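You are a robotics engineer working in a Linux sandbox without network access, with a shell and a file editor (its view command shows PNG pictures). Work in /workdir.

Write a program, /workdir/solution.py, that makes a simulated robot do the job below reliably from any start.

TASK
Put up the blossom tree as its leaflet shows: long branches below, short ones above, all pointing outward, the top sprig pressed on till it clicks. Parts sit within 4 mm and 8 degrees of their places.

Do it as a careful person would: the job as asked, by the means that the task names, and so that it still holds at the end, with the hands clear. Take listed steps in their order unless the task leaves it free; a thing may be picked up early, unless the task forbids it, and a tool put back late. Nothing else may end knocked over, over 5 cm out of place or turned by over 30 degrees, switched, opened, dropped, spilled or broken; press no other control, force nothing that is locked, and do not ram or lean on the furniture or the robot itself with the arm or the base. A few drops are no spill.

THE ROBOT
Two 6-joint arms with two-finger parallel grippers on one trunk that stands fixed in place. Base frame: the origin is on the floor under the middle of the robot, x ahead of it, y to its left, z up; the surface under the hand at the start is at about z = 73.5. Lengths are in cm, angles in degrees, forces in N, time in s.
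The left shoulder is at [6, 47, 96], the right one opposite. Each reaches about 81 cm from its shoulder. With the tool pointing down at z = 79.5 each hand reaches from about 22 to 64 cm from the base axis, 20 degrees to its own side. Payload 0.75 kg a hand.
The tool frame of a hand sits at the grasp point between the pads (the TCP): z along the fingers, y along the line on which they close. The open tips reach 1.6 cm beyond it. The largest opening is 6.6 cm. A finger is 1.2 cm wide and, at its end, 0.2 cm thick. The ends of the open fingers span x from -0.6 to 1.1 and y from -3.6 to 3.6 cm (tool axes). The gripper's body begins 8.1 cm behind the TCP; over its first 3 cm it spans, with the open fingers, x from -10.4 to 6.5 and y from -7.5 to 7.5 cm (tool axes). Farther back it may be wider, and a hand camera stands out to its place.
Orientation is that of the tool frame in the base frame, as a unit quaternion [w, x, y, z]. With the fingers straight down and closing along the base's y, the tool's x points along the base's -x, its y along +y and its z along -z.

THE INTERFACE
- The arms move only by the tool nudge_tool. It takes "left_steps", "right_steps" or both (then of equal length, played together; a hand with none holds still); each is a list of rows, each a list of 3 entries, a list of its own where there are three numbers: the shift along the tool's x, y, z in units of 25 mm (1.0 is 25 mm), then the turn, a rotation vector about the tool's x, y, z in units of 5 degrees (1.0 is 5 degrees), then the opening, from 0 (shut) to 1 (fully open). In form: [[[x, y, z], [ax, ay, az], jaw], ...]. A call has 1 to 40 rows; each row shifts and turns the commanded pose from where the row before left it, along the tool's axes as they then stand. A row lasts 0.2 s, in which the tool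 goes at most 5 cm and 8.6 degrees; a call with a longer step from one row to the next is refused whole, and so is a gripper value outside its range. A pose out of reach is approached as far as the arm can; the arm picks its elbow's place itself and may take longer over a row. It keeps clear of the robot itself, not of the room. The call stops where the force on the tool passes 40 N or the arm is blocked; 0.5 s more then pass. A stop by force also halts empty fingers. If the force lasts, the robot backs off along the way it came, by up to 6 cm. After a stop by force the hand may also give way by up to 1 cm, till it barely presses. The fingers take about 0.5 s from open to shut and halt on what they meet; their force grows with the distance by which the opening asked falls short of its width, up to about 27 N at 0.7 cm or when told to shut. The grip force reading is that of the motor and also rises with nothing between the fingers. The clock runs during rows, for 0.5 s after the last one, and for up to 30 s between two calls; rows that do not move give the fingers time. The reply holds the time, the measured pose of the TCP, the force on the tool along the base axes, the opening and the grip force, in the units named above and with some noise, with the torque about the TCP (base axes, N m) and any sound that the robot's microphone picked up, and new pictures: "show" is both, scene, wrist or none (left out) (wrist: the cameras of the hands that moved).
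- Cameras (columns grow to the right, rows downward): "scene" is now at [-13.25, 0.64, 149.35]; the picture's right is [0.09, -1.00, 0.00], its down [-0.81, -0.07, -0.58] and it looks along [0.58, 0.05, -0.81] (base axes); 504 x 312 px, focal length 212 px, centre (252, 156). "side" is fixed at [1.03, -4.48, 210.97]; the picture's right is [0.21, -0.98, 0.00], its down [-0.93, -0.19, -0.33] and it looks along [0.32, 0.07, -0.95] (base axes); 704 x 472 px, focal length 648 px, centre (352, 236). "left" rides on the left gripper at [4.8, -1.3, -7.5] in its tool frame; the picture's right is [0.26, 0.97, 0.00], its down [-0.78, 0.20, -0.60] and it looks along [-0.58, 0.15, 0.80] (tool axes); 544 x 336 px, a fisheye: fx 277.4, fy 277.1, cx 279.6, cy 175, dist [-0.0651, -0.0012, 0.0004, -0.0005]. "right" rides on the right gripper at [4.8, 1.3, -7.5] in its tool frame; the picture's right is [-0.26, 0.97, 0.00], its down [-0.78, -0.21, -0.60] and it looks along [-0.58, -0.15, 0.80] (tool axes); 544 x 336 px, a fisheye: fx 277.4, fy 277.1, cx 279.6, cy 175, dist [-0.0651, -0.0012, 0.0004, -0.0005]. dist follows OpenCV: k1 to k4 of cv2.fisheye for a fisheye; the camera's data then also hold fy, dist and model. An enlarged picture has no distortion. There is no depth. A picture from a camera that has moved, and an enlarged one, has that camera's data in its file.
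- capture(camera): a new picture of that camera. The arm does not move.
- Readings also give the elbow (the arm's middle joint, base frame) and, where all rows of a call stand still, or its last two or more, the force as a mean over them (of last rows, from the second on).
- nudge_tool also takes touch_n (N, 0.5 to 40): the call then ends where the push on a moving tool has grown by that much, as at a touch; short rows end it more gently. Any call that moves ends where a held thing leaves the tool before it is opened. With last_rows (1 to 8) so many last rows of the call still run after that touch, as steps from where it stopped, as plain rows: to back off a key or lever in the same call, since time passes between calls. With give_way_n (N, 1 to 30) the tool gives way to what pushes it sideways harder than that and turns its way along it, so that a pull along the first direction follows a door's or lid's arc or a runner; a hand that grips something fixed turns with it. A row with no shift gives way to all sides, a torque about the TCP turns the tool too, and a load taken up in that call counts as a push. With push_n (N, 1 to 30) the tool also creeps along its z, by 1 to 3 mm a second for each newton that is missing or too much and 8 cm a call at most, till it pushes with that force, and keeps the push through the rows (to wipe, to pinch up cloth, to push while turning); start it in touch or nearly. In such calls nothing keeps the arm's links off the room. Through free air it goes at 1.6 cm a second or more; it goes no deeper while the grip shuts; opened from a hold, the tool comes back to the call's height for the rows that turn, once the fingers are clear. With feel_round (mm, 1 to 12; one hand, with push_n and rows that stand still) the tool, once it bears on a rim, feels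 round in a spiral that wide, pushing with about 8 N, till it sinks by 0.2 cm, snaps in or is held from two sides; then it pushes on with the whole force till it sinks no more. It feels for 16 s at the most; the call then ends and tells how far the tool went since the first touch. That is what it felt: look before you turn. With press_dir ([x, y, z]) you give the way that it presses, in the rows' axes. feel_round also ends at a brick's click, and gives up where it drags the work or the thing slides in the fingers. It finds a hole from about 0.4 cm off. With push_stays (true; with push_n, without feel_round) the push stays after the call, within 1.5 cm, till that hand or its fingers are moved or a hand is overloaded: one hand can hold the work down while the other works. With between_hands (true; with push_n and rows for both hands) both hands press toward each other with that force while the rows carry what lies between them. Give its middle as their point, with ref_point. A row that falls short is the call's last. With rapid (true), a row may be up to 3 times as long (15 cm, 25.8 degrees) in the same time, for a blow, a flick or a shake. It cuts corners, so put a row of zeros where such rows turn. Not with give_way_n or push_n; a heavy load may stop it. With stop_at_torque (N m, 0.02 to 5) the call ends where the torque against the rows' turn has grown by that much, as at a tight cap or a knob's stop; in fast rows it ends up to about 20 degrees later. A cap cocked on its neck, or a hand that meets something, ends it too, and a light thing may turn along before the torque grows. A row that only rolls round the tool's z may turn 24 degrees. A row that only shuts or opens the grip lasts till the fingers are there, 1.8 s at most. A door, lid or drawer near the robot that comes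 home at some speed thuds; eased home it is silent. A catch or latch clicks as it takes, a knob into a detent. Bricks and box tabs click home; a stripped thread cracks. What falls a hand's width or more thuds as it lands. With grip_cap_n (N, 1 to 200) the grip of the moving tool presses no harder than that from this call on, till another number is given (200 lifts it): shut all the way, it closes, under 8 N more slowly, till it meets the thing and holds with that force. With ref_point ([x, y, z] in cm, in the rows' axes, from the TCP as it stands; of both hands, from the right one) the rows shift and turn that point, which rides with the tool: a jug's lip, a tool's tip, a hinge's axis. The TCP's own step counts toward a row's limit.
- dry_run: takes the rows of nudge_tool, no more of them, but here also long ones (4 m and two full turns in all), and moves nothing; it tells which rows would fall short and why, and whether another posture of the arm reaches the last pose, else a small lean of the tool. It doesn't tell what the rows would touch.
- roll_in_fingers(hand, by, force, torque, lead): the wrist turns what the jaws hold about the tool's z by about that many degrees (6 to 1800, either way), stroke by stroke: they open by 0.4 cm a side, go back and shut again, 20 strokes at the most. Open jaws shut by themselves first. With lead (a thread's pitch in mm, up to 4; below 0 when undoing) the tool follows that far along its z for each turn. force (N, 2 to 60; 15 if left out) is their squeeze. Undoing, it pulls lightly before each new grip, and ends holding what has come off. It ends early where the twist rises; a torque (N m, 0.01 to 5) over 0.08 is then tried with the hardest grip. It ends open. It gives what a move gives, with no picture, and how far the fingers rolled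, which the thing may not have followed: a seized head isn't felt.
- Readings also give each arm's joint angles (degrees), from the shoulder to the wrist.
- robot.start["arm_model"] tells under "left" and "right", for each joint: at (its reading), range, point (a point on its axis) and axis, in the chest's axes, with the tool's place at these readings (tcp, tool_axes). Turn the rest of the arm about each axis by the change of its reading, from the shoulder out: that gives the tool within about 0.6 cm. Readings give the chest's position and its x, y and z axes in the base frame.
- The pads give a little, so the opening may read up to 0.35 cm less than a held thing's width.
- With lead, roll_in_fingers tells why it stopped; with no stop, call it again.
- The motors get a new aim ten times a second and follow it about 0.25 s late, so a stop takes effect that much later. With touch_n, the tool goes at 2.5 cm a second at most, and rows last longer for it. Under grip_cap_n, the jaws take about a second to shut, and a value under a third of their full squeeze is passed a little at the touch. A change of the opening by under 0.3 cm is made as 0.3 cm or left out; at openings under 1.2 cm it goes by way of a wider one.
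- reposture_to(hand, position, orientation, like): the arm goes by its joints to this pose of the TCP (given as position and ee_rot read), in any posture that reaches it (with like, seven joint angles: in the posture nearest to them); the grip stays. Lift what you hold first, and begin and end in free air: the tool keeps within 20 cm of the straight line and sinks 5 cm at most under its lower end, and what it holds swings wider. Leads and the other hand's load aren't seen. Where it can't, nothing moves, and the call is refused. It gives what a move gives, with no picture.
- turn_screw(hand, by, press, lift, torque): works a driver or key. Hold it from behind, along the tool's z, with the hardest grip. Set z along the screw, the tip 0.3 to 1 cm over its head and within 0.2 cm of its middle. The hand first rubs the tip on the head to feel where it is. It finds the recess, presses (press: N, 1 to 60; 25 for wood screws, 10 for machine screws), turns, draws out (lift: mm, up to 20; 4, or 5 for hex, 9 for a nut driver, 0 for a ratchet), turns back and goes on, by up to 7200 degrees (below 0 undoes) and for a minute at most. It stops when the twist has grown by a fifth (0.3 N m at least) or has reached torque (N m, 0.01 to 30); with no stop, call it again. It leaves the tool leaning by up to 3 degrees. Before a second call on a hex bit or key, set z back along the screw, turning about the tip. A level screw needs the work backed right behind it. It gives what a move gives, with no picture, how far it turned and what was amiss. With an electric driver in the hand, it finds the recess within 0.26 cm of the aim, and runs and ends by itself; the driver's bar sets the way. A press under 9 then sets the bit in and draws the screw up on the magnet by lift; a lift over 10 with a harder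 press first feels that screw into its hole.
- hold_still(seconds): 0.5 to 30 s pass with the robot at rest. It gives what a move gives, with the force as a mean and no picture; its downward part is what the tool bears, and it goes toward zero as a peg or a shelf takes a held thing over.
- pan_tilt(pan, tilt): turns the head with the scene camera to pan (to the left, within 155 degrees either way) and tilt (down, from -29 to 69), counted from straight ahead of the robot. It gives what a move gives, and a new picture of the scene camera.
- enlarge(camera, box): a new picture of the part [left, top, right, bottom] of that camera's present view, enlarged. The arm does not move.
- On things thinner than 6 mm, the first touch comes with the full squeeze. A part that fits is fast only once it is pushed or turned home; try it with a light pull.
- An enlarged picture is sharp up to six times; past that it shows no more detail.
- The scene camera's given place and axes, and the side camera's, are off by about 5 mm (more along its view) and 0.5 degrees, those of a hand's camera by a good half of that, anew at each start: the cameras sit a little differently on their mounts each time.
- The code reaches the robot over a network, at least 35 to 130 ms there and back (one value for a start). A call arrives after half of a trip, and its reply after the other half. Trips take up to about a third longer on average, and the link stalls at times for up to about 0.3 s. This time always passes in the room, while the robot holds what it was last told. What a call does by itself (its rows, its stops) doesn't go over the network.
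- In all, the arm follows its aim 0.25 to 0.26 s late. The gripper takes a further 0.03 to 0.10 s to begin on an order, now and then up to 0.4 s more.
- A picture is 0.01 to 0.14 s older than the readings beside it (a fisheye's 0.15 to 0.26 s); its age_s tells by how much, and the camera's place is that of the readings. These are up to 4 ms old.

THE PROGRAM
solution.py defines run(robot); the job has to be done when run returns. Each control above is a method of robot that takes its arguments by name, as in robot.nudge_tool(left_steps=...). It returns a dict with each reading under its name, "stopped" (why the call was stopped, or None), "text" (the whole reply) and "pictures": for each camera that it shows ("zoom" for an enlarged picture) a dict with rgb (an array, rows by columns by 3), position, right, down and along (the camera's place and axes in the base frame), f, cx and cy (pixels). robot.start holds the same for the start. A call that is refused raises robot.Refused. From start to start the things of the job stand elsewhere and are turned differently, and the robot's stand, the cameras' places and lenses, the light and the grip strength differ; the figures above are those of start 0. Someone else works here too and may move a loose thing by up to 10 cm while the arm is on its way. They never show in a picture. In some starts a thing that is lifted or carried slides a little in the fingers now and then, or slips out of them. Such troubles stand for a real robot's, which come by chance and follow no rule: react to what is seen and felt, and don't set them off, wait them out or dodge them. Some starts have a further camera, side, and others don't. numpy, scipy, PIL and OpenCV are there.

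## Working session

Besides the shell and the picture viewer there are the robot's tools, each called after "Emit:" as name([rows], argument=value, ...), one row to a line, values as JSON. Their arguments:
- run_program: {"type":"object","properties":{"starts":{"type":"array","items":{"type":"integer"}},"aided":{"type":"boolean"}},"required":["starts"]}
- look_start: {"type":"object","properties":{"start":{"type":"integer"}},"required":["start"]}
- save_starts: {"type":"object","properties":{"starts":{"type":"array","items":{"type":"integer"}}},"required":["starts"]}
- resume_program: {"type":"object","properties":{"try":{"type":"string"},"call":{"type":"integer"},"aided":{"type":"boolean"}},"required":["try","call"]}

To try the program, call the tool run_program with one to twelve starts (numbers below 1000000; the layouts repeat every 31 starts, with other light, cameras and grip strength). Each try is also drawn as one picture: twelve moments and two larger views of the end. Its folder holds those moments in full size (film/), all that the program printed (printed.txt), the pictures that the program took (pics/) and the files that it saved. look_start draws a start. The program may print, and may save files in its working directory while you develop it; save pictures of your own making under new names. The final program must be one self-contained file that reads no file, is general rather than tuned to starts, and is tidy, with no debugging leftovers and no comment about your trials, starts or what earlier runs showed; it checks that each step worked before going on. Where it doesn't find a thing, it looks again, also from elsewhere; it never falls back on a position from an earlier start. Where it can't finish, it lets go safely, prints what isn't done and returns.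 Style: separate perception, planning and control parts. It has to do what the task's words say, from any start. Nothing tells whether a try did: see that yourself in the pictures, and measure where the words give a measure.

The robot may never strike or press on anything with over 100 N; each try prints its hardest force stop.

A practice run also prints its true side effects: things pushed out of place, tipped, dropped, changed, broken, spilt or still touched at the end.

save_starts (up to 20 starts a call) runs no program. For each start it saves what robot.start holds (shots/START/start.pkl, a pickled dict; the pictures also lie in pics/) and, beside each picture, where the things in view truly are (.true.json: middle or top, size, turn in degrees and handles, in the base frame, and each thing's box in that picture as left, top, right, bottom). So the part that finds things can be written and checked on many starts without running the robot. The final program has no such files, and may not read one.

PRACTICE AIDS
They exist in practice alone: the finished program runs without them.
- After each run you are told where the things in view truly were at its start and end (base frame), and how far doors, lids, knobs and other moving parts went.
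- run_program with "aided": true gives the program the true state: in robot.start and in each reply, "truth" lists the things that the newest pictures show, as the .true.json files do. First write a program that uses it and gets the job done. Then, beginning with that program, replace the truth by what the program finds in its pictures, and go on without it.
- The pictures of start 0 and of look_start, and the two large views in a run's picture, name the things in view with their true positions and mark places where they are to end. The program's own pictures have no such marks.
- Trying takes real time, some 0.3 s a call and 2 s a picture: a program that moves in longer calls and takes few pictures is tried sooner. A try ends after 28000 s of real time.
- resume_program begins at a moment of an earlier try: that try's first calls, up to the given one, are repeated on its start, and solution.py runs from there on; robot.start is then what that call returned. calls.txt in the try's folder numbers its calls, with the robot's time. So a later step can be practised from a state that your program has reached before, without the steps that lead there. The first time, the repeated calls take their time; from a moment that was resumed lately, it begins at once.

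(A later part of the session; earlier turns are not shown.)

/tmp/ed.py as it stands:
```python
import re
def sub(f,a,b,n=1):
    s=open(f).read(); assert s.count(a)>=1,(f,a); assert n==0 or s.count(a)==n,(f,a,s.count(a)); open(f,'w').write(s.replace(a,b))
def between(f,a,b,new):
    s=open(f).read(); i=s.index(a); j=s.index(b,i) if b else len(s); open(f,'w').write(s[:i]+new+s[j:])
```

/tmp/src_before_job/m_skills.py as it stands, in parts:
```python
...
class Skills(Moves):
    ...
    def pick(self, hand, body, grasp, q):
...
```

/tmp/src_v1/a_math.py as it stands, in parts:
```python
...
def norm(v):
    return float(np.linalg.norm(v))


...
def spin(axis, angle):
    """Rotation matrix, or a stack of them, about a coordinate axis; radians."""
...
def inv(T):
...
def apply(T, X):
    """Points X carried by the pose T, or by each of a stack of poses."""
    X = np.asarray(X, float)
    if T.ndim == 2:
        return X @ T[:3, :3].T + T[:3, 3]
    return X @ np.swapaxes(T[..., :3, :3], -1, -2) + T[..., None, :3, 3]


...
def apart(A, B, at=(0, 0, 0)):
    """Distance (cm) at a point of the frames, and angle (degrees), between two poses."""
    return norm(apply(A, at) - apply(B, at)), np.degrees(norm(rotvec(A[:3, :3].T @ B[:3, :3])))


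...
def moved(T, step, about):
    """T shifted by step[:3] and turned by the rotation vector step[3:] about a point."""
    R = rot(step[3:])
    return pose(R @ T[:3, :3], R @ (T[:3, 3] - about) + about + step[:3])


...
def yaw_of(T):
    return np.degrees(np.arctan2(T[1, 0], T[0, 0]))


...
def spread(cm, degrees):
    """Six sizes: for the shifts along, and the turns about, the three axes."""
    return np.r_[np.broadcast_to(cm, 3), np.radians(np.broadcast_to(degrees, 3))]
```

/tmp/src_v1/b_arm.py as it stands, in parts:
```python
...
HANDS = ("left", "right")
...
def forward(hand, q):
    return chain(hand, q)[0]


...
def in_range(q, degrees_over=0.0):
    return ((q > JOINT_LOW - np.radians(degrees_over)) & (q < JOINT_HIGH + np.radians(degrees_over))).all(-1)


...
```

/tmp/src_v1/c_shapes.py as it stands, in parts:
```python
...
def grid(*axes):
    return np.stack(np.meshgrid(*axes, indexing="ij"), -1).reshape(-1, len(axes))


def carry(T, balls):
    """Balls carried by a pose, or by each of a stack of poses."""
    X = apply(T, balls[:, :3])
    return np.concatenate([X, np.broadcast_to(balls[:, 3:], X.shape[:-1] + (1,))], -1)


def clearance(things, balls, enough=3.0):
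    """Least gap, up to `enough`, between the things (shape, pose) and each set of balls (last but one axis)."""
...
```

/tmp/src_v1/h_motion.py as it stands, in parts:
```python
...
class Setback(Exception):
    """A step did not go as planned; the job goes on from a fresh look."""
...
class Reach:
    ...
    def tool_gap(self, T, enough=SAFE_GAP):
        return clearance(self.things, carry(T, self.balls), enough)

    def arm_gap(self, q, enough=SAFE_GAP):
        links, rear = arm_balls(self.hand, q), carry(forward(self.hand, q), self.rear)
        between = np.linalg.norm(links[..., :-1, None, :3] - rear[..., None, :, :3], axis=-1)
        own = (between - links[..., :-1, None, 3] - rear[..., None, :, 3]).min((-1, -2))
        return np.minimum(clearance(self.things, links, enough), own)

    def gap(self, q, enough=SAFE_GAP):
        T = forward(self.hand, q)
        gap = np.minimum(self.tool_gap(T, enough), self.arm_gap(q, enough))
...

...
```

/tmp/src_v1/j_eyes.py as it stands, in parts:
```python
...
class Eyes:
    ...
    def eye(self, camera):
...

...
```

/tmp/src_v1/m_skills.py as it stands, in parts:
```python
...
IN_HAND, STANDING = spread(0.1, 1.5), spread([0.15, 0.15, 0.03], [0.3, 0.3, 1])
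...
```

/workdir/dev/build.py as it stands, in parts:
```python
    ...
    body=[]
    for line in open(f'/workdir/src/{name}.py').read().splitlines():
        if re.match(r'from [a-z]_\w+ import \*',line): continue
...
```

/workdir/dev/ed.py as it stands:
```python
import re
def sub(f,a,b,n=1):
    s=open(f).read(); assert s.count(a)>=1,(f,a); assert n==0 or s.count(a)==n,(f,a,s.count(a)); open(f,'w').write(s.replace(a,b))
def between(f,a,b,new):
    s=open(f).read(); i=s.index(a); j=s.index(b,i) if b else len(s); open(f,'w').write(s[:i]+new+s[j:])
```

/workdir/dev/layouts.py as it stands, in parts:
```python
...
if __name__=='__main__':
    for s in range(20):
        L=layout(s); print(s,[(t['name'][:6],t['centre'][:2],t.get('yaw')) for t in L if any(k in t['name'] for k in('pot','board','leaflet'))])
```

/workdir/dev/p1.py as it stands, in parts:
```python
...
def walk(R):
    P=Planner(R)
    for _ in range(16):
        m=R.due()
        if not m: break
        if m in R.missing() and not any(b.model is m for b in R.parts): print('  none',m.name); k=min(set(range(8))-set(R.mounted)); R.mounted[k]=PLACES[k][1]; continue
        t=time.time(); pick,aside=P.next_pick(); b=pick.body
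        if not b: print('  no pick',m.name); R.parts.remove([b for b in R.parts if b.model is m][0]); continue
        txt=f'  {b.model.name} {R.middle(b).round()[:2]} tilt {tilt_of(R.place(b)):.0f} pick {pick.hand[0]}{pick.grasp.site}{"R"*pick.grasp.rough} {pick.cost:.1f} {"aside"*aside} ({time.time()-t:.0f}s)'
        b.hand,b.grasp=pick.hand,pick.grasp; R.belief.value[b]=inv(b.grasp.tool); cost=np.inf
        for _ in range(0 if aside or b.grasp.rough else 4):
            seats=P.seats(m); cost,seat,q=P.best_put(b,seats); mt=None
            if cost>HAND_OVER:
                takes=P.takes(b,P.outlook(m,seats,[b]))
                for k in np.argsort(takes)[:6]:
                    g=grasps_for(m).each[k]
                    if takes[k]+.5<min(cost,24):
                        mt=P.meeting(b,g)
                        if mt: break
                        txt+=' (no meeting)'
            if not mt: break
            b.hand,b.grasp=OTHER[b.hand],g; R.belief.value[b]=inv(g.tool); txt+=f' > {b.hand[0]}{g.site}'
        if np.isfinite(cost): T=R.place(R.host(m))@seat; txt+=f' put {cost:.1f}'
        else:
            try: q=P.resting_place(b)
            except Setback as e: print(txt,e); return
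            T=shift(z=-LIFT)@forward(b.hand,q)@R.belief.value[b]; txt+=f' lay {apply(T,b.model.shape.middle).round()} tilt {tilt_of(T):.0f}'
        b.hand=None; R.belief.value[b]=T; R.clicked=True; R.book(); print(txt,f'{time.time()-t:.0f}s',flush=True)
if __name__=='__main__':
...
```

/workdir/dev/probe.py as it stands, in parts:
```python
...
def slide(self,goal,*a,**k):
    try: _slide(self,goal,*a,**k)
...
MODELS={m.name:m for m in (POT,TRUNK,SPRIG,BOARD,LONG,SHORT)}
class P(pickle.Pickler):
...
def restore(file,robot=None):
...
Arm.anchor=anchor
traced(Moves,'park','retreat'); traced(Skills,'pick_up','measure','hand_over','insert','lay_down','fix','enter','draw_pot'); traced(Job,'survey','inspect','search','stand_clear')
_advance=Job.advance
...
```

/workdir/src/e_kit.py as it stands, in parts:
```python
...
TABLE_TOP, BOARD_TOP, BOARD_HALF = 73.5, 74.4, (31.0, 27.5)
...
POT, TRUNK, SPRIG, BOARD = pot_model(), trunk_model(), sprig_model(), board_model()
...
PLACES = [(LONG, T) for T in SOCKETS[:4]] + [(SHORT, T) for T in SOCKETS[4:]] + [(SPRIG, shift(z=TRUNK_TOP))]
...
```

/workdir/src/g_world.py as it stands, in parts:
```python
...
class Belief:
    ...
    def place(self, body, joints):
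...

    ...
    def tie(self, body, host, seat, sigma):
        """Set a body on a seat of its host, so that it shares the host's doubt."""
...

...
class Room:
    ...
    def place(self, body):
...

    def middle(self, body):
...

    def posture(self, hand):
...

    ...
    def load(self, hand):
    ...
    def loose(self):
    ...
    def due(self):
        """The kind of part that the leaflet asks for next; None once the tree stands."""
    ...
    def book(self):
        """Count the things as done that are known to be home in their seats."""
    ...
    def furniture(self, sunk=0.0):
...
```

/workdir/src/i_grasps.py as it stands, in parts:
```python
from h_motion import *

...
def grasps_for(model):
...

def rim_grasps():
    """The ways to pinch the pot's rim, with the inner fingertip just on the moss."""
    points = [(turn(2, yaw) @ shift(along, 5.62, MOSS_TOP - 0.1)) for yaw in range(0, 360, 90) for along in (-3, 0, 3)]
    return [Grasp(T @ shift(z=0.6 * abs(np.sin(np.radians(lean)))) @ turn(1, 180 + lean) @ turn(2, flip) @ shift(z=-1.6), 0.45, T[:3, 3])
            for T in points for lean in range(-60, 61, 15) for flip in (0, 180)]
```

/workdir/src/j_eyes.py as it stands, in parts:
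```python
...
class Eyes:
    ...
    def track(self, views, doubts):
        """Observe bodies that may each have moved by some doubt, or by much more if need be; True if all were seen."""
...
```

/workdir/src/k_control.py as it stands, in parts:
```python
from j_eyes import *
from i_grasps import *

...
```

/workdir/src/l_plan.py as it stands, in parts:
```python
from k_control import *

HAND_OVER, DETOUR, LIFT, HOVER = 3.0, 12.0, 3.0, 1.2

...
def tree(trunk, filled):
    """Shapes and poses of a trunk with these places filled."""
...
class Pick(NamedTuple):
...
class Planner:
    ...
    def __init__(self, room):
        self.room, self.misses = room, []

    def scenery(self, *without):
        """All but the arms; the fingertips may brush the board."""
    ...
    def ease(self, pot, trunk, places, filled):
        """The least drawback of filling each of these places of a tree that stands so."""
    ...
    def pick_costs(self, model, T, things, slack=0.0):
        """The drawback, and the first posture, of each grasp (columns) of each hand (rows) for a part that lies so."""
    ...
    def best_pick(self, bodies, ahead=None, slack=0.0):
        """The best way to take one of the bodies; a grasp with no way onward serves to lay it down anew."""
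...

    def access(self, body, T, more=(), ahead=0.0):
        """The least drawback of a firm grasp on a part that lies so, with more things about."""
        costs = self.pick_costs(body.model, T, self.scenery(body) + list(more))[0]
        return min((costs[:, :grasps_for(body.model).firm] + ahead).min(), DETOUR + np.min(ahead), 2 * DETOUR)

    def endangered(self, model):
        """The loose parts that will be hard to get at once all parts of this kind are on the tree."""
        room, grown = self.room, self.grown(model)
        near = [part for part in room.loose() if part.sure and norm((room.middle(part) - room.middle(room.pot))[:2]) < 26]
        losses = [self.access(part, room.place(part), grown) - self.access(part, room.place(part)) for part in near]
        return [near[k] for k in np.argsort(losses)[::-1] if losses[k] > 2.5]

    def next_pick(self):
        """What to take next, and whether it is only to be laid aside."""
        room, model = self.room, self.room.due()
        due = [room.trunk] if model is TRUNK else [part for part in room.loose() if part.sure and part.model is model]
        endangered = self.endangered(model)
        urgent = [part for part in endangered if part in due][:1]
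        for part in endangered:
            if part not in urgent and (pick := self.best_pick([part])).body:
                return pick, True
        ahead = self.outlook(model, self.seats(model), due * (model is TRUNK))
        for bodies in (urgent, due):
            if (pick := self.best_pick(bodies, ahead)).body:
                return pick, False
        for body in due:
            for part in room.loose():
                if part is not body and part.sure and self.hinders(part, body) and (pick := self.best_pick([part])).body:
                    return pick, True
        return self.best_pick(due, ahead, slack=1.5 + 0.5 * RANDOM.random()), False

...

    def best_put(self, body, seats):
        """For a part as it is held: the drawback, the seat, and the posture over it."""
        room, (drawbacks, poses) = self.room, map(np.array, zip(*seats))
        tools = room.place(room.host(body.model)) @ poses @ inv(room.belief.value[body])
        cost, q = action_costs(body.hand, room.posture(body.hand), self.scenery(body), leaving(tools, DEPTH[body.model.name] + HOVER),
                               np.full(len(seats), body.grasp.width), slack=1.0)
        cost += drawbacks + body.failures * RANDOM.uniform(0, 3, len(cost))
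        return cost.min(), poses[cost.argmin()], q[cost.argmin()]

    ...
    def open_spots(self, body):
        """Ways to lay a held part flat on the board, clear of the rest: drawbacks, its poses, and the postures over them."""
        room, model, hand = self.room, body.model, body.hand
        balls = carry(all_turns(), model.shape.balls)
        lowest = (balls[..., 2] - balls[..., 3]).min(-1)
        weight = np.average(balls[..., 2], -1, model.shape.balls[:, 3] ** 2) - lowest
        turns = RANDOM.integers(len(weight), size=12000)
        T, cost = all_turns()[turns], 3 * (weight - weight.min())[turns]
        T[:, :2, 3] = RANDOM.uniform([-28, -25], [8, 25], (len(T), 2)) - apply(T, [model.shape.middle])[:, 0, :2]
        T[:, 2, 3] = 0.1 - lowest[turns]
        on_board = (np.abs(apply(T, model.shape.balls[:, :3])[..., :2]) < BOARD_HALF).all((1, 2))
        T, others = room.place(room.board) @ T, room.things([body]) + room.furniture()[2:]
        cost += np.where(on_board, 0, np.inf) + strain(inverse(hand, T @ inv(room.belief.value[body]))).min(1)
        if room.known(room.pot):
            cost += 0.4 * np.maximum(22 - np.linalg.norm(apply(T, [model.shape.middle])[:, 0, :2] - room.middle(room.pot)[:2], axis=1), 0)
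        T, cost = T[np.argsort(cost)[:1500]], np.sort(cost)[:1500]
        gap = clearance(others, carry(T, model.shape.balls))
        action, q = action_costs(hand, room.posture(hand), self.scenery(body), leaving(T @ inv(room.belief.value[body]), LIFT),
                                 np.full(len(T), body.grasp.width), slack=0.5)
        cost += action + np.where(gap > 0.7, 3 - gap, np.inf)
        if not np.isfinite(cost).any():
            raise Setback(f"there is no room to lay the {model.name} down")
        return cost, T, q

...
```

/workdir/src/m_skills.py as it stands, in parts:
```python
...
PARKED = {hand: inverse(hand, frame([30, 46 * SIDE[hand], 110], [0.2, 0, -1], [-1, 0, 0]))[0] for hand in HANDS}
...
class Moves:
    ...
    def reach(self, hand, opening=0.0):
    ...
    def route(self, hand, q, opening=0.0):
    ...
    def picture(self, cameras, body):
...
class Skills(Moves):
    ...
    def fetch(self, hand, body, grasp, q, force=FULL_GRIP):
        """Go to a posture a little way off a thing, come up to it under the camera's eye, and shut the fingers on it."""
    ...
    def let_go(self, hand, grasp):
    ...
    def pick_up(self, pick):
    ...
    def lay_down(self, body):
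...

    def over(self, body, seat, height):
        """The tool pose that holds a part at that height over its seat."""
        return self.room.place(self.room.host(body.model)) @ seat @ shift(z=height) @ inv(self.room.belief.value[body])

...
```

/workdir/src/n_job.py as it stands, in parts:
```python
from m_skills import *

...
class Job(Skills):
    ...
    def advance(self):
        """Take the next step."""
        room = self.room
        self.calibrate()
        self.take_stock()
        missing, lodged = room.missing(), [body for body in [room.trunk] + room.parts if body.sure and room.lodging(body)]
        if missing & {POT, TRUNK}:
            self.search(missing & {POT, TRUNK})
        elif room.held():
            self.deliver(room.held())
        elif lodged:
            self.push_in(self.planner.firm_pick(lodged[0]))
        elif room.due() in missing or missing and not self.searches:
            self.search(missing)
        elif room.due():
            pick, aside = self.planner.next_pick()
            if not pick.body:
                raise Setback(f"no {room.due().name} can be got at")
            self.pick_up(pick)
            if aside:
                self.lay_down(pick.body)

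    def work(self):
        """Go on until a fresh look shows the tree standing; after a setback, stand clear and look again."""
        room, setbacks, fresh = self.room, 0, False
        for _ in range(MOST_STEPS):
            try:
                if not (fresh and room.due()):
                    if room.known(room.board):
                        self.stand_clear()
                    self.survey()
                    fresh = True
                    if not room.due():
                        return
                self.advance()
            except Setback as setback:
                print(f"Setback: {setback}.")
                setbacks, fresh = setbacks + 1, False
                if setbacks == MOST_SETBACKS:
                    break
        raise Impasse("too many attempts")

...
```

```bash
cd /workdir; cat > /tmp/b.py <<'EOF'
from probe import *
import cv2
ims=[]
for s in (4,13,16,19):
    f=[f for f in os.listdir(f'/workdir/shots/{s}/pics') if f.endswith('scene.png')][0]; im=cv2.imread(f'/workdir/shots/{s}/pics/{f}')
    ims.append(cv2.resize(im[60:270,130:420],None,fx=2,fy=2,interpolation=cv2.INTER_CUBIC))
    L,q=pickle.load(open(f'/workdir/dev/room{s}.pkl','rb')); B=L[0][1]; print(s,'board',B[:2,3],[(n,apply(inv(B)@T,MODELS[n].shape.middle).round()[:2].tolist()) for n,T in L[1:]])
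cv2.imwrite('/tmp/m.png',np.vstack([np.hstack(ims[:2]),np.hstack(ims[2:])]))
J=restore('/workdir/runs/018_start10/ck/737.pkl'); R=J.room; r=J.reach('right'); q=R.posture('right'); print(np.degrees(q),np.degrees(PARKED['right']),r.gap(q),r.tool_gap(forward('right',q)),r.arm_gap(q),r.gap(PARKED['right']),in_range(q),[r.route(q,PARKED['right']) is not None for _ in range(3)],np.degrees(R.posture('left')))
EOF
dev/py /tmp/b.py
```

```text
4 board [67.38 -7.87] [('pot', [-11.0, -25.0]), ('trunk', [-24.0, 0.0]), ('long', [-29.0, 17.0]), ('long', [-17.0, 20.0]), ('long', [-7.0, 20.0]), ('long', [2.0, 20.0]), ('short', [-26.0, -12.0]), ('short', [-25.0, -31.0]), ('short', [9.0, -26.0]), ('sprig', [-16.0, -8.0])]
13 board [60.53 -1.44] [('pot', [-0.0, -6.0]), ('trunk', [-19.0, -4.0]), ('long', [-27.0, 22.0]), ('long', [-17.0, 28.0]), ('long', [-6.0, 9.0]), ('long', [4.0, 26.0]), ('short', [-25.0, -22.0]), ('short', [-17.0, -19.0]), ('short', [-9.0, -19.0]), ('sprig', [-22.0, 7.0])]
16 board [61.01 -4.41] [('pot', [0.0, -10.0]), ('trunk', [-21.0, -7.0]), ('long', [-26.0, 20.0]), ('long', [-7.0, 20.0]), ('long', [-8.0, 32.0]), ('short', [-17.0, 29.0]), ('short', [-28.0, -27.0]), ('short', [-9.0, 6.0]), ('short', [-25.0, 5.0]), ('sprig', [-10.0, -28.0])]
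19 board [63.03 -7.  ] [('pot', [1.0, -8.0]), ('trunk', [-9.0, 10.0]), ('long', [-26.0, 26.0]), ('long', [-19.0, 27.0]), ('long', [-7.0, 20.0]), ('long', [2.0, 20.0]), ('short', [-27.0, -21.0]), ('short', [-13.0, -21.0]), ('short', [-5.0, -26.0]), ('sprig', [-15.0, -10.0])]Traceback (most recent call last):
  File "/tmp/b.py", line 9, in <module>
    J=restore('/workdir/runs/018_start10/ck/737.pkl'); R=J.room; r=J.reach('right'); q=R.posture('right'); print(np.degrees(q),np.degrees(PARKED['right']),r.gap(q),r.tool_gap(forward('right',q)),r.arm_gap(q),r.gap(PARKED['right']),in_range(q),[r.route(q,PARKED['right']) is not None for _ in range(3)],np.degrees(R.posture('left')))
  File "/workdir/dev/probe.py", line 127, in restore
    S['calls']=int(os.path.basename(file)[:-4]); return U(open(file,'rb')).load()
                                                          ~~~~^^^^^^^^^^^
FileNotFoundError: [Errno 2] No such file or directory: '/workdir/runs/018_start10/ck/737.pkl'
```

View /tmp/m.png

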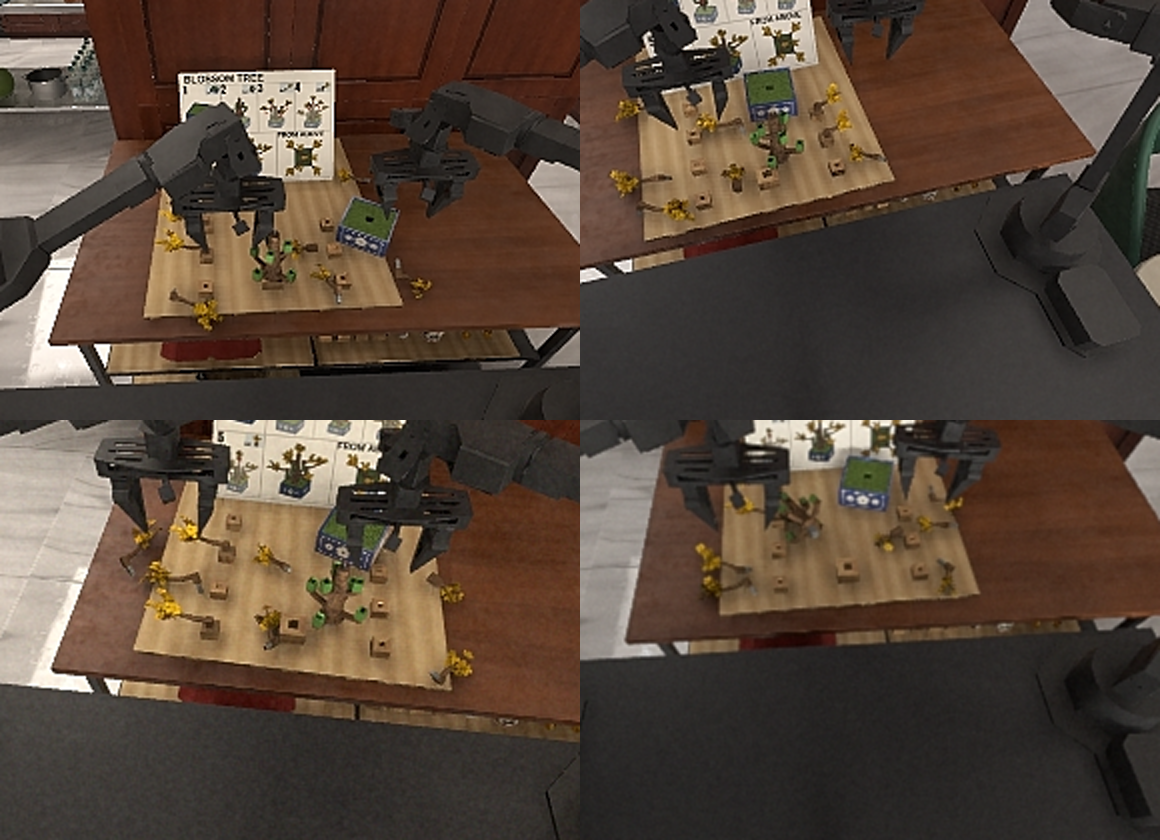

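```bash
cd /workdir; cat > /tmp/e.py <<'EOF'
from ed import *
E,W,J,K,L,M,N,G,H=['/workdir/src/'+n+'.py' for n in ('e_kit','g_world','j_eyes','k_control','l_plan','m_skills','n_job','i_grasps','h_motion')]
between(G,'\n\ndef rim_grasps',None,'')
sub(L,"HAND_OVER, DETOUR, LIFT, HOVER = 3.0, 12.0, 3.0, 1.2","HAND_OVER, DETOUR, AWKWARD, LIFT, HOVER = 3.0, 12.0, 6.0, 3.0, 1.2")
sub(L,"self.room, self.misses = room, []","self.room, self.misses, self.judged = room, [], np.eye(4)")
sub(L,'''    def best_put(self''','''    def awkwardness(self, move):
        """How hard the free places are to fill, after this move of the whole tree."""
        room = self.room
        pot, trunk = move @ room.place(room.pot), move @ room.place(room.trunk)
        costs = [self.ease(pot, trunk, [k], range(4 if k < 4 else 7))[0] for k in range(len(PLACES)) if k not in room.mounted]
        return 0.7 * max(costs) + 0.3 * np.mean(costs)

    def slides(self):
        """Moves of the whole tree that bring it nearer to the arms, over a free stretch of the board."""
        room = self.room
        pot, trunk, board = room.place(room.pot), room.place(room.trunk), room.place(room.board)
        balls = np.concatenate([carry(T, shape.balls) for shape, T in [(POT.shape, pot)] + tree(trunk, room.mounted)])
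        others = room.things([room.pot, room.trunk, "mounted"]) + room.furniture()[2:]
        for far, heading, yaw in grid((4.4, 8), range(120, 241, 30), (-20, 0, 20)):
            step = np.r_[spin(2, np.radians(heading)) @ [far, 0, 0], 0, 0, np.radians(yaw)]
            moves = np.array([moved(np.eye(4), t * step, pot[:3, 3]) for t in np.linspace(0, 1, 7)])
            gaps = np.minimum(clearance(others, carry(moves, balls)), (BOARD_HALF - np.abs((inv(board) @ moves @ pot)[:, :2, 3])).min(1) - 5)
            if (gaps >= np.minimum(gaps[0] + np.linspace(-0.1, 1, 7), 1)).all():
                yield 0.25 * far + 0.01 * abs(yaw), moves[-1]

    def better_stand(self):
        """If the tree stands too far off to be finished with ease: a grasp on its trunk, and the move to slide it by."""
        room, trunk, grasps = self.room, self.room.place(self.room.trunk), grasps_for(TRUNK)
        if apart(self.judged, trunk)[0] < 1.5:
            return None
        self.judged, now = trunk, self.awkwardness(np.eye(4))
        if now < AWKWARD:
            return None
        cost, q = self.pick_costs(TRUNK, trunk, self.scenery(room.trunk), 0.5)
        for worth, move in sorted(((drawback + self.awkwardness(move), move) for drawback, move in self.slides()), key=lambda slide: slide[0]):
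            things = self.scenery(room.trunk, room.pot, "mounted") + [(POT.shape, move @ room.place(room.pot))] + tree(move @ trunk, room.mounted)[1:]
            total = cost + self.pick_costs(TRUNK, move @ trunk, things, 0.5)[0] + 0.5 * grasps.point[:, 2]
            side, k = np.unravel_index(total.argmin(), total.shape)
            if worth < now and np.isfinite(total[side, k]):
                return Pick(total[side, k], room.trunk, HANDS[side], grasps.each[k], q[side, k]), move
        return None

    def best_put(self''')
sub(M,'''    def over(self''','''    def slide_tree(self, pick, move):
        """Slide the pot over the board, holding it by the trunk."""
        room, arm = self.room, self.arms[pick.hand]
        seat, self.planner.judged = inv(room.place(room.trunk)) @ room.place(room.pot), np.eye(4)
        self.fetch(pick.hand, room.trunk, pick.grasp, pick.posture)
        try:
            arm.slide(move @ arm.tool, 0.4, free=False, slack=2.0)
        finally:
            self.let_go(pick.hand, pick.grasp)
            room.belief.tie(room.pot, room.trunk, seat, STANDING)
        if not self.eyes.track(self.picture([pick.hand, "scene"], room.trunk), dict.fromkeys([room.trunk, room.pot], spread(0.4, 3))):
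            raise Setback("the tree is not where it was slid to")

    def over(self''')
sub(N,'''        elif room.due():
            pick,''','''        elif room.planted and room.due() and (slide := self.planner.better_stand()):
            self.slide_tree(*slide)
        elif room.due():
            pick,''')
sub('/workdir/dev/p1.py',"        t=time.time(); pick,aside","""        t=time.time()
        if R.planted and (sl:=P.better_stand()):
            pk,mv=sl; a=P.awkwardness(np.eye(4)); p0=R.place(R.pot)
            for b in (R.pot,R.trunk): R.belief.value[b]=mv@R.place(b)
            print(f'  slide {pk.hand} site {pk.grasp.site} {pk.cost:.1f} by',(R.place(R.pot)-p0)[:2,3],round(yaw_of(mv)),f'{a:.1f}->{P.awkwardness(np.eye(4)):.1f} {time.time()-t:.0f}s'); continue
        pick,aside""")
sub('/workdir/dev/p1.py',"range(0 if aside or b.grasp.rough else 4)","range(0 if aside else 4)")
sub('/workdir/dev/p1.py',"cost,seat,q=P.best_put(b,seats); mt=None","cost,seat,q=(np.inf,0,0) if b.grasp.rough else P.best_put(b,seats); mt=None")
sub('/workdir/dev/p1.py',"R.clicked=True; R.book();","R.clicked=True; R.book(); txt+=f' awk {P.awkwardness(np.eye(4)):.1f}' if m is TRUNK and R.planted else '';")
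sub('/workdir/dev/probe.py',"'draw_pot')","'draw_out','push_in','slide_tree')")
EOF
dev/py /tmp/e.py; (dev/py dev/p1.py 0 13 16 19 > /tmp/o1.txt 2>&1 &) ; dev/py dev/p1.py 0 4 10 12 17 > /tmp/o2.txt 2>&1; sleep 20; cat /tmp/o1.txt /tmp/o2.txt
```

```text
start 13 [60.47 -7.1 ] [77, 68]
  trunk [41. -6.] tilt 0 pick r0 0.9  (3s) put 0.7 awk 7.3 3s
  slide right site 3 4.6 by [-8.  0.] 0 7.3->1.5 1s
  short [ 44. -21.] tilt 2 pick r0 24.3 aside (1s) lay [ 33. -13.  76.] tilt 44 4s
  short [ 52. -20.] tilt 1 pick r0 24.4 aside (1s) lay [ 63. -25.  76.] tilt 39 3s
  long [42. 26.] tilt 41 pick l0 1.2  (4s) put 0.4 4s
  long [33. 20.] tilt 28 pick l3 3.1  (1s) put 0.6 1s
  long [54.  7.] tilt 55 pick l2 3.3  (1s) put 0.9 1s
  long [64. 25.] tilt 78 pick l2 12.4  (1s) > r0 > l1 > r2 put 0.3 1s
  short [ 33. -13.] tilt 44 pick r0 1.8  (2s) put 0.8 2s
  short [ 63. -25.] tilt 39 pick r0 2.1  (1s) put 0.7 1s
  short [ 37. -25.] tilt 127 pick r1 8.3  (0s) > l0 > r2 put 0.3 1s
  sprig [39.  5.] tilt 93 pick l0 5.0  (8s) > r0 put 0.7 9s
start 16 [ 61.13 -14.68] [83, 64]
  trunk [ 40. -10.] tilt 0 pick r0 1.0  (1s) put 0.8 awk 7.0 1s
  long [54. 28.] tilt 53 pick l0 5.0  (1s) > r3 put 0.3 2s
  long [36. 16.] tilt 2 pick r2 5.0  (0s) put 1.5 1s
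  long [54. 16.] tilt 7 pick l0 6.4  (0s) > r3 put 0.4 1s
  none long
  short [45. 25.] tilt 135 pick l1 4.8  (1s) > r2 put 0.3 1s
  short [36.  1.] tilt 127 pick l1 4.9  (0s) > r2 put 0.3 1s
  short [53.  2.] tilt 127 pick l1 4.8  (0s) > r0 put 0.5 1s
  sprig [ 51. -32.] tilt 104 pick r0 1.9  (0s) put 1.1 0s
start 19 [ 64.45 -14.46] [85, 67]
  trunk [53.  2.] tilt 99 pick l4 4.8  (1s) > r0 put 0.3 awk 7.3 1s
  slide right site 5 4.9 by [-6.93  4.  ] 20 7.3->2.8 2s
  long [36. 19.] tilt 58 pick l3 3.2  (1s) put 1.4 1s
  long [43. 19.] tilt 57 pick l0 4.9  (1s) > r3 put 0.3 1s
  long [55. 12.] tilt 5 pick l2 7.6  (1s) > r1 put 2.5 1s
  long [64. 13.] tilt 2 pick l3 12.9  (0s) > r0 > l1 > r2 put 0.3 1s
  short [ 37. -28.] tilt 87 pick r2 3.5  (1s) put 0.3 1s
  short [ 51. -29.] tilt 127 pick r1 8.6  (1s) > l0 > r2 put 0.5 1s
  short [ 59. -33.] tilt 121 pick r2 9.1  (0s) > l1 > r2 put 0.3 1s
  no pick sprig
  none sprig
start 4 [ 57.28 -32.69] [95, 53]
  trunk [44. -8.] tilt 0 pick r0 0.4  (2s) put 0.2 awk 1.6 3s
  sprig [ 52. -16.] tilt 92 pick r0 24.6 aside (1s) lay [ 52. -10.  76.] tilt 84 2s
  long [38.  8.] tilt 58 pick r2 2.2  (4s) put 0.6 4s
  long [51. 12.] tilt 1 pick r3 5.9  (1s) put 1.9 1s
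  long [60. 12.] tilt 2 pick l3 12.1  (1s) > r0 > l1 > r0 put 0.4 2s
  long [69. 12.] tilt 1 pick l-1R 30.4  (0s) > r0 > l1 > r0 put 0.7 1s
  short [ 42. -20.] tilt 44 pick r0 2.2  (2s) put 0.9 2s
  short [ 42. -40.] tilt 125 pick r2 7.8  (0s) > l1 > r0 put 0.3 1s
  no pick short
  none short
  sprig [ 52. -10.] tilt 84 pick r0 25.8  (8s) lay [ 42. -16.  76.] tilt 90 10s
  sprig [ 42. -16.] tilt 90 pick r0 2.2  (1s) put 0.3 1s
start 10 [53.96  5.19] [64, 71]
  trunk [31. -9.] tilt 0 pick l0 0.6  (1s) put 0.3 awk 1.6 2s
  long [48. 19.] tilt 2 pick l0 1.1  (1s) put 0.3 1s
  long [39. 30.] tilt 28 pick l2 1.5  (1s) put 0.4 1s
  long [33.  7.] tilt 53 pick r1 7.0  (1s) > l3 put 0.3 1s
  long [57. 19.] tilt 2 pick l0 11.9  (0s) > r1 > l0 > r3 put 0.3 1s
  short [ 46. -31.] tilt 127 pick r1 4.5  (1s) > l0 put 1.0 1s
  short [ 37. -30.] tilt 105 pick r1 4.9  (0s) > l2 put 0.3 1s
  short [ 46. -16.] tilt 34 pick r2 12.9  (0s) > l0 > r1 > l0 put 1.0 1s
  sprig [ 53. -11.] tilt 92 pick r0 11.1  (0s) > l0 > r0 put 2.1 1s
start 12 [48.85  0.93] [63, 64]
  trunk [33. -0.] tilt 0 pick l0 0.6  (1s) put 0.3 awk 1.6 2s
  long [49. 14.] tilt 2 pick l0 24.5 aside (1s) lay [33. 16. 77.] tilt 33 4s
  long [59. 14.] tilt 2 pick l2 25.4 aside (1s) lay [49. 18. 76.] tilt 69 3s
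  long [40. 14.] tilt 2 pick l0 1.1  (1s) put 0.3 1s
  long [34. 33.] tilt 53 pick l2 1.5  (1s) put 0.4 1s
  long [33. 16.] tilt 33 pick l2 1.7  (1s) put 0.4 1s
  long [49. 18.] tilt 69 pick l3 11.4  (0s) > r0 > l1 > r2 put 0.4 1s
  short [ 44. -13.] tilt 127 pick r1 4.5  (1s) > l0 put 0.9 1s
  short [ 52. -40.] tilt 87 pick r2 9.3  (0s) > l1 > r2 put 0.3 1s
  short [ 50. -19.] tilt 88 pick r-1R 27.1  (0s) > l1 > r0 put 1.6 1s
  sprig [ 63. -17.] tilt 92 pick r0 5.4  (1s) > l0 put 0.3 1s
start 17 [53.56 -4.14] [70, 64]
  trunk [35. -7.] tilt 0 pick r0 0.9  (1s) put 0.7 awk 2.8 2s
  sprig [47.  8.] tilt 92 pick l0 25.0 aside (1s) lay [37. 18. 76.] tilt 91 2s
  long [33. 25.] tilt 42 pick l0 1.4  (1s) put 0.6 1s
  long [36.  7.] tilt 53 pick r2 1.6  (1s) put 0.3 1s
  long [46. 26.] tilt 41 pick l2 1.7  (1s) put 0.6 1s
  long [61. 19.] tilt 2 pick l3 3.6  (0s) put 0.5 0s
  short [ 42. -33.] tilt 127 pick r2 5.0  (1s) put 2.7 1s
  short [ 52. -27.] tilt 88 pick r2 9.7  (0s) > l1 > r2 put 0.3 1s
  short [ 53. -22.] tilt 87 pick r2 3.7  (0s) put 0.4 0s
  sprig [37. 18.] tilt 91 pick l0 1.9  (0s) put 1.1 1s
```

```bash
cd /workdir; cat > /tmp/e.py <<'EOF'
from ed import *
E,W,J,K,L,M,N,G,H=['/workdir/src/'+n+'.py' for n in ('e_kit','g_world','j_eyes','k_control','l_plan','m_skills','n_job','i_grasps','h_motion')]
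sub(L,"self.room, self.misses, self.judged = room, [], np.eye(4)","self.room, self.misses, self.slides_left, self.slide = room, [], MOST_SLIDES, np.eye(4)")
sub(L,"HAND_OVER, DETOUR, AWKWARD, LIFT, HOVER = 3.0, 12.0, 6.0, 3.0, 1.2","HAND_OVER, DETOUR, AWKWARD, BURIED = 3.0, 12.0, 6.0, 9.0\nLIFT, HOVER, MOST_SLIDES = 3.0, 1.2, 5")
between(L,"    def awkwardness(self","    def best_put(self",'''    def moved_tree(self, move):
        return [(shape, move @ T) for shape, T in self.room.things(self.room.parts)]

    def awkwardness(self, move):
        """How hard the free places are to fill, after this move of the whole tree."""
        room = self.room
        pot, trunk = move @ room.place(room.pot), move @ room.place(room.trunk)
        costs = [self.ease(pot, trunk, [k], range(4 if k < 4 else 7))[0] for k in range(len(PLACES)) if k not in room.mounted]
        return 0.7 * max(costs) + 0.3 * np.mean(costs)

    def buried(self, move):
        """The parts that no hand can get at, after this move of the whole tree."""
        things = self.moved_tree(move) + self.room.furniture(sunk=0.3)
        return [part for part in self.near_parts() if np.isinf(self.pick_costs(part.model, self.room.place(part), things, 0.5)[0]).all()]

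    def slides(self):
        """The moves of the whole tree that keep it on the board and off the holders: drawback, move, and the parts it would strike."""
        room = self.room
        pot, board = room.place(room.pot), room.place(room.board)
        balls = np.concatenate([carry(T, shape.balls) for shape, T in self.moved_tree(np.eye(4))])

        def clear(gaps):
            return (gaps >= np.minimum(gaps[0] + np.linspace(-0.1, 0.6, len(gaps)), 0.6)).all()

        for far, heading, yaw in grid((4.4, 8), range(60, 301, 30), (-20, 0, 20)):
            step = np.r_[spin(2, np.radians(heading)) @ [far, 0, 0], 0, 0, np.radians(yaw)]
            moves = np.array([moved(np.eye(4), t * step, pot[:3, 3]) for t in np.linspace(0, 1, 7)])
            swept, inside = carry(moves, balls), (BOARD_HALF - np.abs((inv(board) @ moves @ pot)[:, :2, 3])).min(1)
            if clear(clearance(room.furniture()[2:], swept)) and inside.min() > min(inside[0] - 0.5, 6):
                struck = [part for part in room.loose() if not clear(clearance([(part.model.shape, room.place(part))], swept))]
                yield 0.25 * far + 0.01 * abs(yaw), moves[-1], struck

    def plan_slide(self):
        """If the tree stands too far off, or buries a part: a pick of its trunk to slide it by, or of a part in the way of that."""
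        room, self.slide, options = self.room, np.eye(4), []
        now, buried = self.awkwardness(self.slide), self.buried(self.slide)
        if not self.slides_left or now < AWKWARD and not buried:
            return None
        for drawback, move, struck in self.slides():
            hindering = list(dict.fromkeys(struck + self.buried(move)))
            worth = drawback + self.awkwardness(move) + sum(BURIED if part in buried else 0.7 for part in hindering)
            if worth < now + BURIED * len(buried) and not set(struck) & set(buried):
                options.append((worth, move, [part for part in hindering if part not in buried]))
        trunk, grasps = room.place(room.trunk), grasps_for(TRUNK)
        cost, q = self.pick_costs(TRUNK, trunk, self.scenery(room.trunk), 0.5)
        for _, move, hindering in sorted(options, key=lambda option: option[0]):
            things = [thing for thing in self.moved_tree(move) if thing[0] is not TRUNK.shape] + room.furniture()
            total = cost + self.pick_costs(TRUNK, move @ trunk, things, 0.5)[0] + 0.5 * grasps.point[:, 2]
            side, k = np.unravel_index(total.argmin(), total.shape)
            pick = self.best_pick(hindering) if hindering else Pick(total[side, k], room.trunk, HANDS[side], grasps.each[k], q[side, k])
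            if np.isfinite(total[side, k]) and pick.body:
                self.slide = move
                return pick
        return None

''')
between(L,"    def access(self","    def next_pick(self",'''    def access(self, body, T, more=(), ahead=0.0):
        """The least drawback of a grasp on a part that lies so, with more things about."""
        costs, firm = self.pick_costs(body.model, T, self.scenery(body) + list(more))[0], grasps_for(body.model).firm
        return min((costs[:, :firm] + ahead).min(), costs[:, firm:].min(initial=DETOUR) + np.min(ahead) + DETOUR / 2, 3 * DETOUR)

    def near_parts(self):
        room = self.room
        return [part for part in room.loose() if part.sure and norm((room.middle(part) - room.middle(room.pot))[:2]) < 28]

    def endangered(self, model):
        """The loose parts that will be hard to get at once all parts of this kind are on the tree."""
        room, grown, near = self.room, self.grown(model), self.near_parts()
        losses = [self.access(part, room.place(part), grown) - self.access(part, room.place(part)) for part in near]
        return [near[k] for k in np.argsort(losses)[::-1] if losses[k] > 2.5]

''')
sub(L,'''        """What to take next, and whether it is only to be laid aside."""
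        room, model = self.room, self.room.due()
''','''        """What to take next, and whether it is only to be moved aside."""
        room, model = self.room, self.room.due()
        if room.planted and (pick := self.plan_slide()):
            return pick, True
''')
sub(L,'''            cost += 0.4 * np.maximum(22 - np.linalg.norm(apply(T, [model.shape.middle])[:, 0, :2] - room.middle(room.pot)[:2], axis=1), 0)
''','''            pot = apply(self.slide, room.middle(room.pot))
            cost += 0.4 * np.maximum(22 - np.linalg.norm(apply(T, [model.shape.middle])[:, 0, :2] - pot[:2], axis=1), 0)
''')
sub(L,"< BOARD_HALF).all((1, 2))","< np.array(BOARD_HALF) - 1.5).all((1, 2))")
sub(M,'''        seat, self.planner.judged = inv(room.place(room.trunk)) @ room.place(room.pot), np.eye(4)
''','''        seat = inv(room.place(room.trunk)) @ room.place(room.pot)
''')
between(N,"        elif room.planted and room.due() and (slide","    def work(self",'''        elif room.due():
            self.take_next()

    def take_next(self):
        room, planner = self.room, self.planner
        pick, aside = planner.next_pick()
        if not pick.body:
            raise Setback(f"no {room.due().name} can be got at")
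        if aside and pick.body is room.trunk:
            planner.slides_left -= 1
            return self.slide_tree(pick, planner.slide)
        self.pick_up(pick)
        if aside:
            self.lay_down(pick.body)

''')
between('/workdir/dev/p1.py',"        if R.planted and (sl:=","        if not b: print","""        pick,aside=P.next_pick(); b=pick.body
        if aside and b is R.trunk:
            pk,mv=pick,P.slide; a=P.awkwardness(np.eye(4)); p0=R.place(R.pot)
            for b in (R.pot,R.trunk): R.belief.value[b]=mv@R.place(b)
            print(f'  slide {pk.hand} site {pk.grasp.site} {pk.cost:.1f} by',(R.place(R.pot)-p0)[:2,3],round(yaw_of(mv)),f'{a:.1f}->{P.awkwardness(np.eye(4)):.1f} {time.time()-t:.0f}s'); continue
""")
sub('/workdir/dev/p1.py',"range(16)","range(20)")
EOF
dev/py /tmp/e.py; dev/py dev/p1.py 0 13 16 > /tmp/o1.txt 2>&1 & dev/py dev/p1.py 0 4 19 > /tmp/o2.txt 2>&1; wait; cat /tmp/o1.txt /tmp/o2.txt; ls runs/018_start10/ck | sort -n | tail -8 | tr '\n' ' '
```

```text
start 13 [60.47 -7.1 ] [77, 68]
  trunk [41. -6.] tilt 0 pick r0 0.9  (3s) put 0.7 awk 7.3 3s
  slide right site 3 4.6 by [-8.  0.] 0 7.3->1.5 13s
  short [ 44. -21.] tilt 2 pick r0 24.3 aside (1s) lay [ 61. -23.  76.] tilt 42 4s
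  short [ 52. -20.] tilt 1 pick r0 24.4 aside (1s) lay [ 48. -25.  77.] tilt 32 4s
  long [42. 26.] tilt 41 pick l0 1.2  (4s) put 0.4 4s
  long [33. 20.] tilt 28 pick l3 3.1  (1s) put 0.6 2s
  long [54.  7.] tilt 55 pick l2 3.3  (1s) put 0.9 1s
  long [64. 25.] tilt 78 pick l2 12.4  (1s) > r0 > l1 > r2 put 0.3 2s
  short [ 48. -25.] tilt 32 pick r0 1.2  (2s) put 1.0 3s
  short [ 61. -23.] tilt 42 pick r2 2.1  (1s) put 0.3 1s
  short [ 37. -25.] tilt 127 pick r2 4.0  (1s) put 2.0 1s
  sprig [39.  5.] tilt 93 pick l0 5.0  (9s) > r0 put 0.7 9s
start 16 [ 61.13 -14.68] [83, 64]
  trunk [ 40. -10.] tilt 0 pick r0 1.0  (1s) put 0.8 awk 7.0 1s
  long [54. 28.] tilt 53 pick l0 5.0  (4s) > r3 put 0.3 5s
  long [36. 16.] tilt 2 pick r2 5.0  (4s) put 1.5 4s
  long [54. 16.] tilt 7 pick l0 6.4  (3s) > r3 put 0.4 4s
  none long
  short [45. 25.] tilt 135 pick l1 4.8  (1s) > r2 put 0.3 1s
  short [36.  1.] tilt 127 pick l1 4.9  (1s) > r2 put 0.3 1s
  short [53.  2.] tilt 127 pick l1 4.8  (1s) > r0 put 0.5 1s
  sprig [ 51. -32.] tilt 104 pick r0 1.9  (1s) put 1.1 1s
start 4 [ 57.28 -32.69] [95, 53]
  trunk [44. -8.] tilt 0 pick r0 0.4  (2s) put 0.2 awk 1.6 3s
  sprig [ 52. -16.] tilt 92 pick r0 24.6 aside (1s) lay [ 52. -10.  76.] tilt 84 2s
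  long [38.  8.] tilt 58 pick r2 2.2  (4s) put 0.6 5s
  long [51. 12.] tilt 1 pick r3 5.9  (1s) put 1.9 1s
  long [60. 12.] tilt 2 pick l3 12.1  (1s) > r0 > l1 > r0 put 0.4 2s
  long [69. 12.] tilt 1 pick l-1R 30.4  (1s) > r0 > l1 > r0 put 0.7 2s
  short [ 42. -20.] tilt 44 pick r0 2.2  (2s) put 0.9 2s
  short [ 42. -40.] tilt 125 pick r2 7.8  (1s) > l1 > r0 put 0.3 1s
  no pick short
  none short
  sprig [ 52. -10.] tilt 84 pick r0 25.8  (8s) lay [ 42. -16.  76.] tilt 90 10s
  sprig [ 42. -16.] tilt 90 pick r0 2.2  (1s) put 0.3 1s
start 19 [ 64.45 -14.46] [85, 67]
  trunk [53.  2.] tilt 99 pick l4 4.8  (1s) > r0 put 0.3 awk 7.3 2s
  slide right site 5 4.9 by [-6.93  4.  ] 20 7.3->2.8 7s
  long [36. 19.] tilt 58 pick l3 3.2  (19s) put 1.4 19s
  long [43. 19.] tilt 57 pick l0 4.9  (18s) > r3 put 0.3 18s
  long [55. 12.] tilt 5 pick l2 7.6  (15s) > r1 put 2.5 16s
  long [64. 13.] tilt 2 pick l3 12.9  (12s) > r0 > l1 > r2 put 0.3 13s
  short [ 37. -28.] tilt 87 pick r2 3.5  (11s) put 0.3 11s
  short [ 51. -29.] tilt 127 pick r1 8.6  (8s) > l0 > r2 put 0.5 8s
  short [ 59. -33.] tilt 121 pick r2 9.1  (5s) > l1 > r2 put 0.3 5s
  no pick sprig
  none sprig
714.pkl 726.pkl 733.pkl 746.pkl 758.pkl 764.pkl 776.pkl 812.pkl 
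```

```bash
cd /workdir; ls; wc -l src/*.py; ls dev; ls runs | tail -20
```

```text
dev
pics
runs
shots
solution.py
src
start0
   118 src/a_math.py
    68 src/b_arm.py
   120 src/c_shapes.py
   138 src/d_models.py
    80 src/e_kit.py
   253 src/f_vision.py
   279 src/g_world.py
   121 src/h_motion.py
    98 src/i_grasps.py
   303 src/j_eyes.py
   154 src/k_control.py
   301 src/l_plan.py
   330 src/m_skills.py
   208 src/n_job.py
  2571 total
P.json
__pycache__
armdata0.pkl
balls.py
base.py
branch_fit.pkl
build.py
c1.py
c2.py
c3.py
c4.py
c5.py
cal1.py
cal2.py
cal3.py
cal4.py
carve.py
carve2.py
carved.pkl
colfit.py
collect1.py
colours.py
data.py
e_kit_param.py
ed.py
exp1.py
exp2.py
exp3.py
feas.py
fit0.pkl
labels.pkl
labels2.pkl
lagstat.py
layouts.py
mont.py
obs_big.pkl
p1.py
p2.py
p3.py
pfit.py
pfit2.py
pix.pkl
probe.py
py
rest.py
room10.pkl
room12.pkl
room13.pkl
room16.pkl
room17.pkl
room19.pkl
room4.pkl
s1.py
s2.py
s3.py
s4.py
s5.py
s6.py
s7.py
s8.py
shape0.py
trunk_fit.pkl
use.sh
v0.pkl
v0c.pkl
v1.pkl
vis.py
009_start19
009_start4
009_start7
010_start11
010_start12
011_start11
011_start12
012_start11
012_start18
012_start6
013_start18
014_start18
015_start18
016_start11
017_start6
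018_start0
018_start10
018_start17
019_start17
020_start32
```

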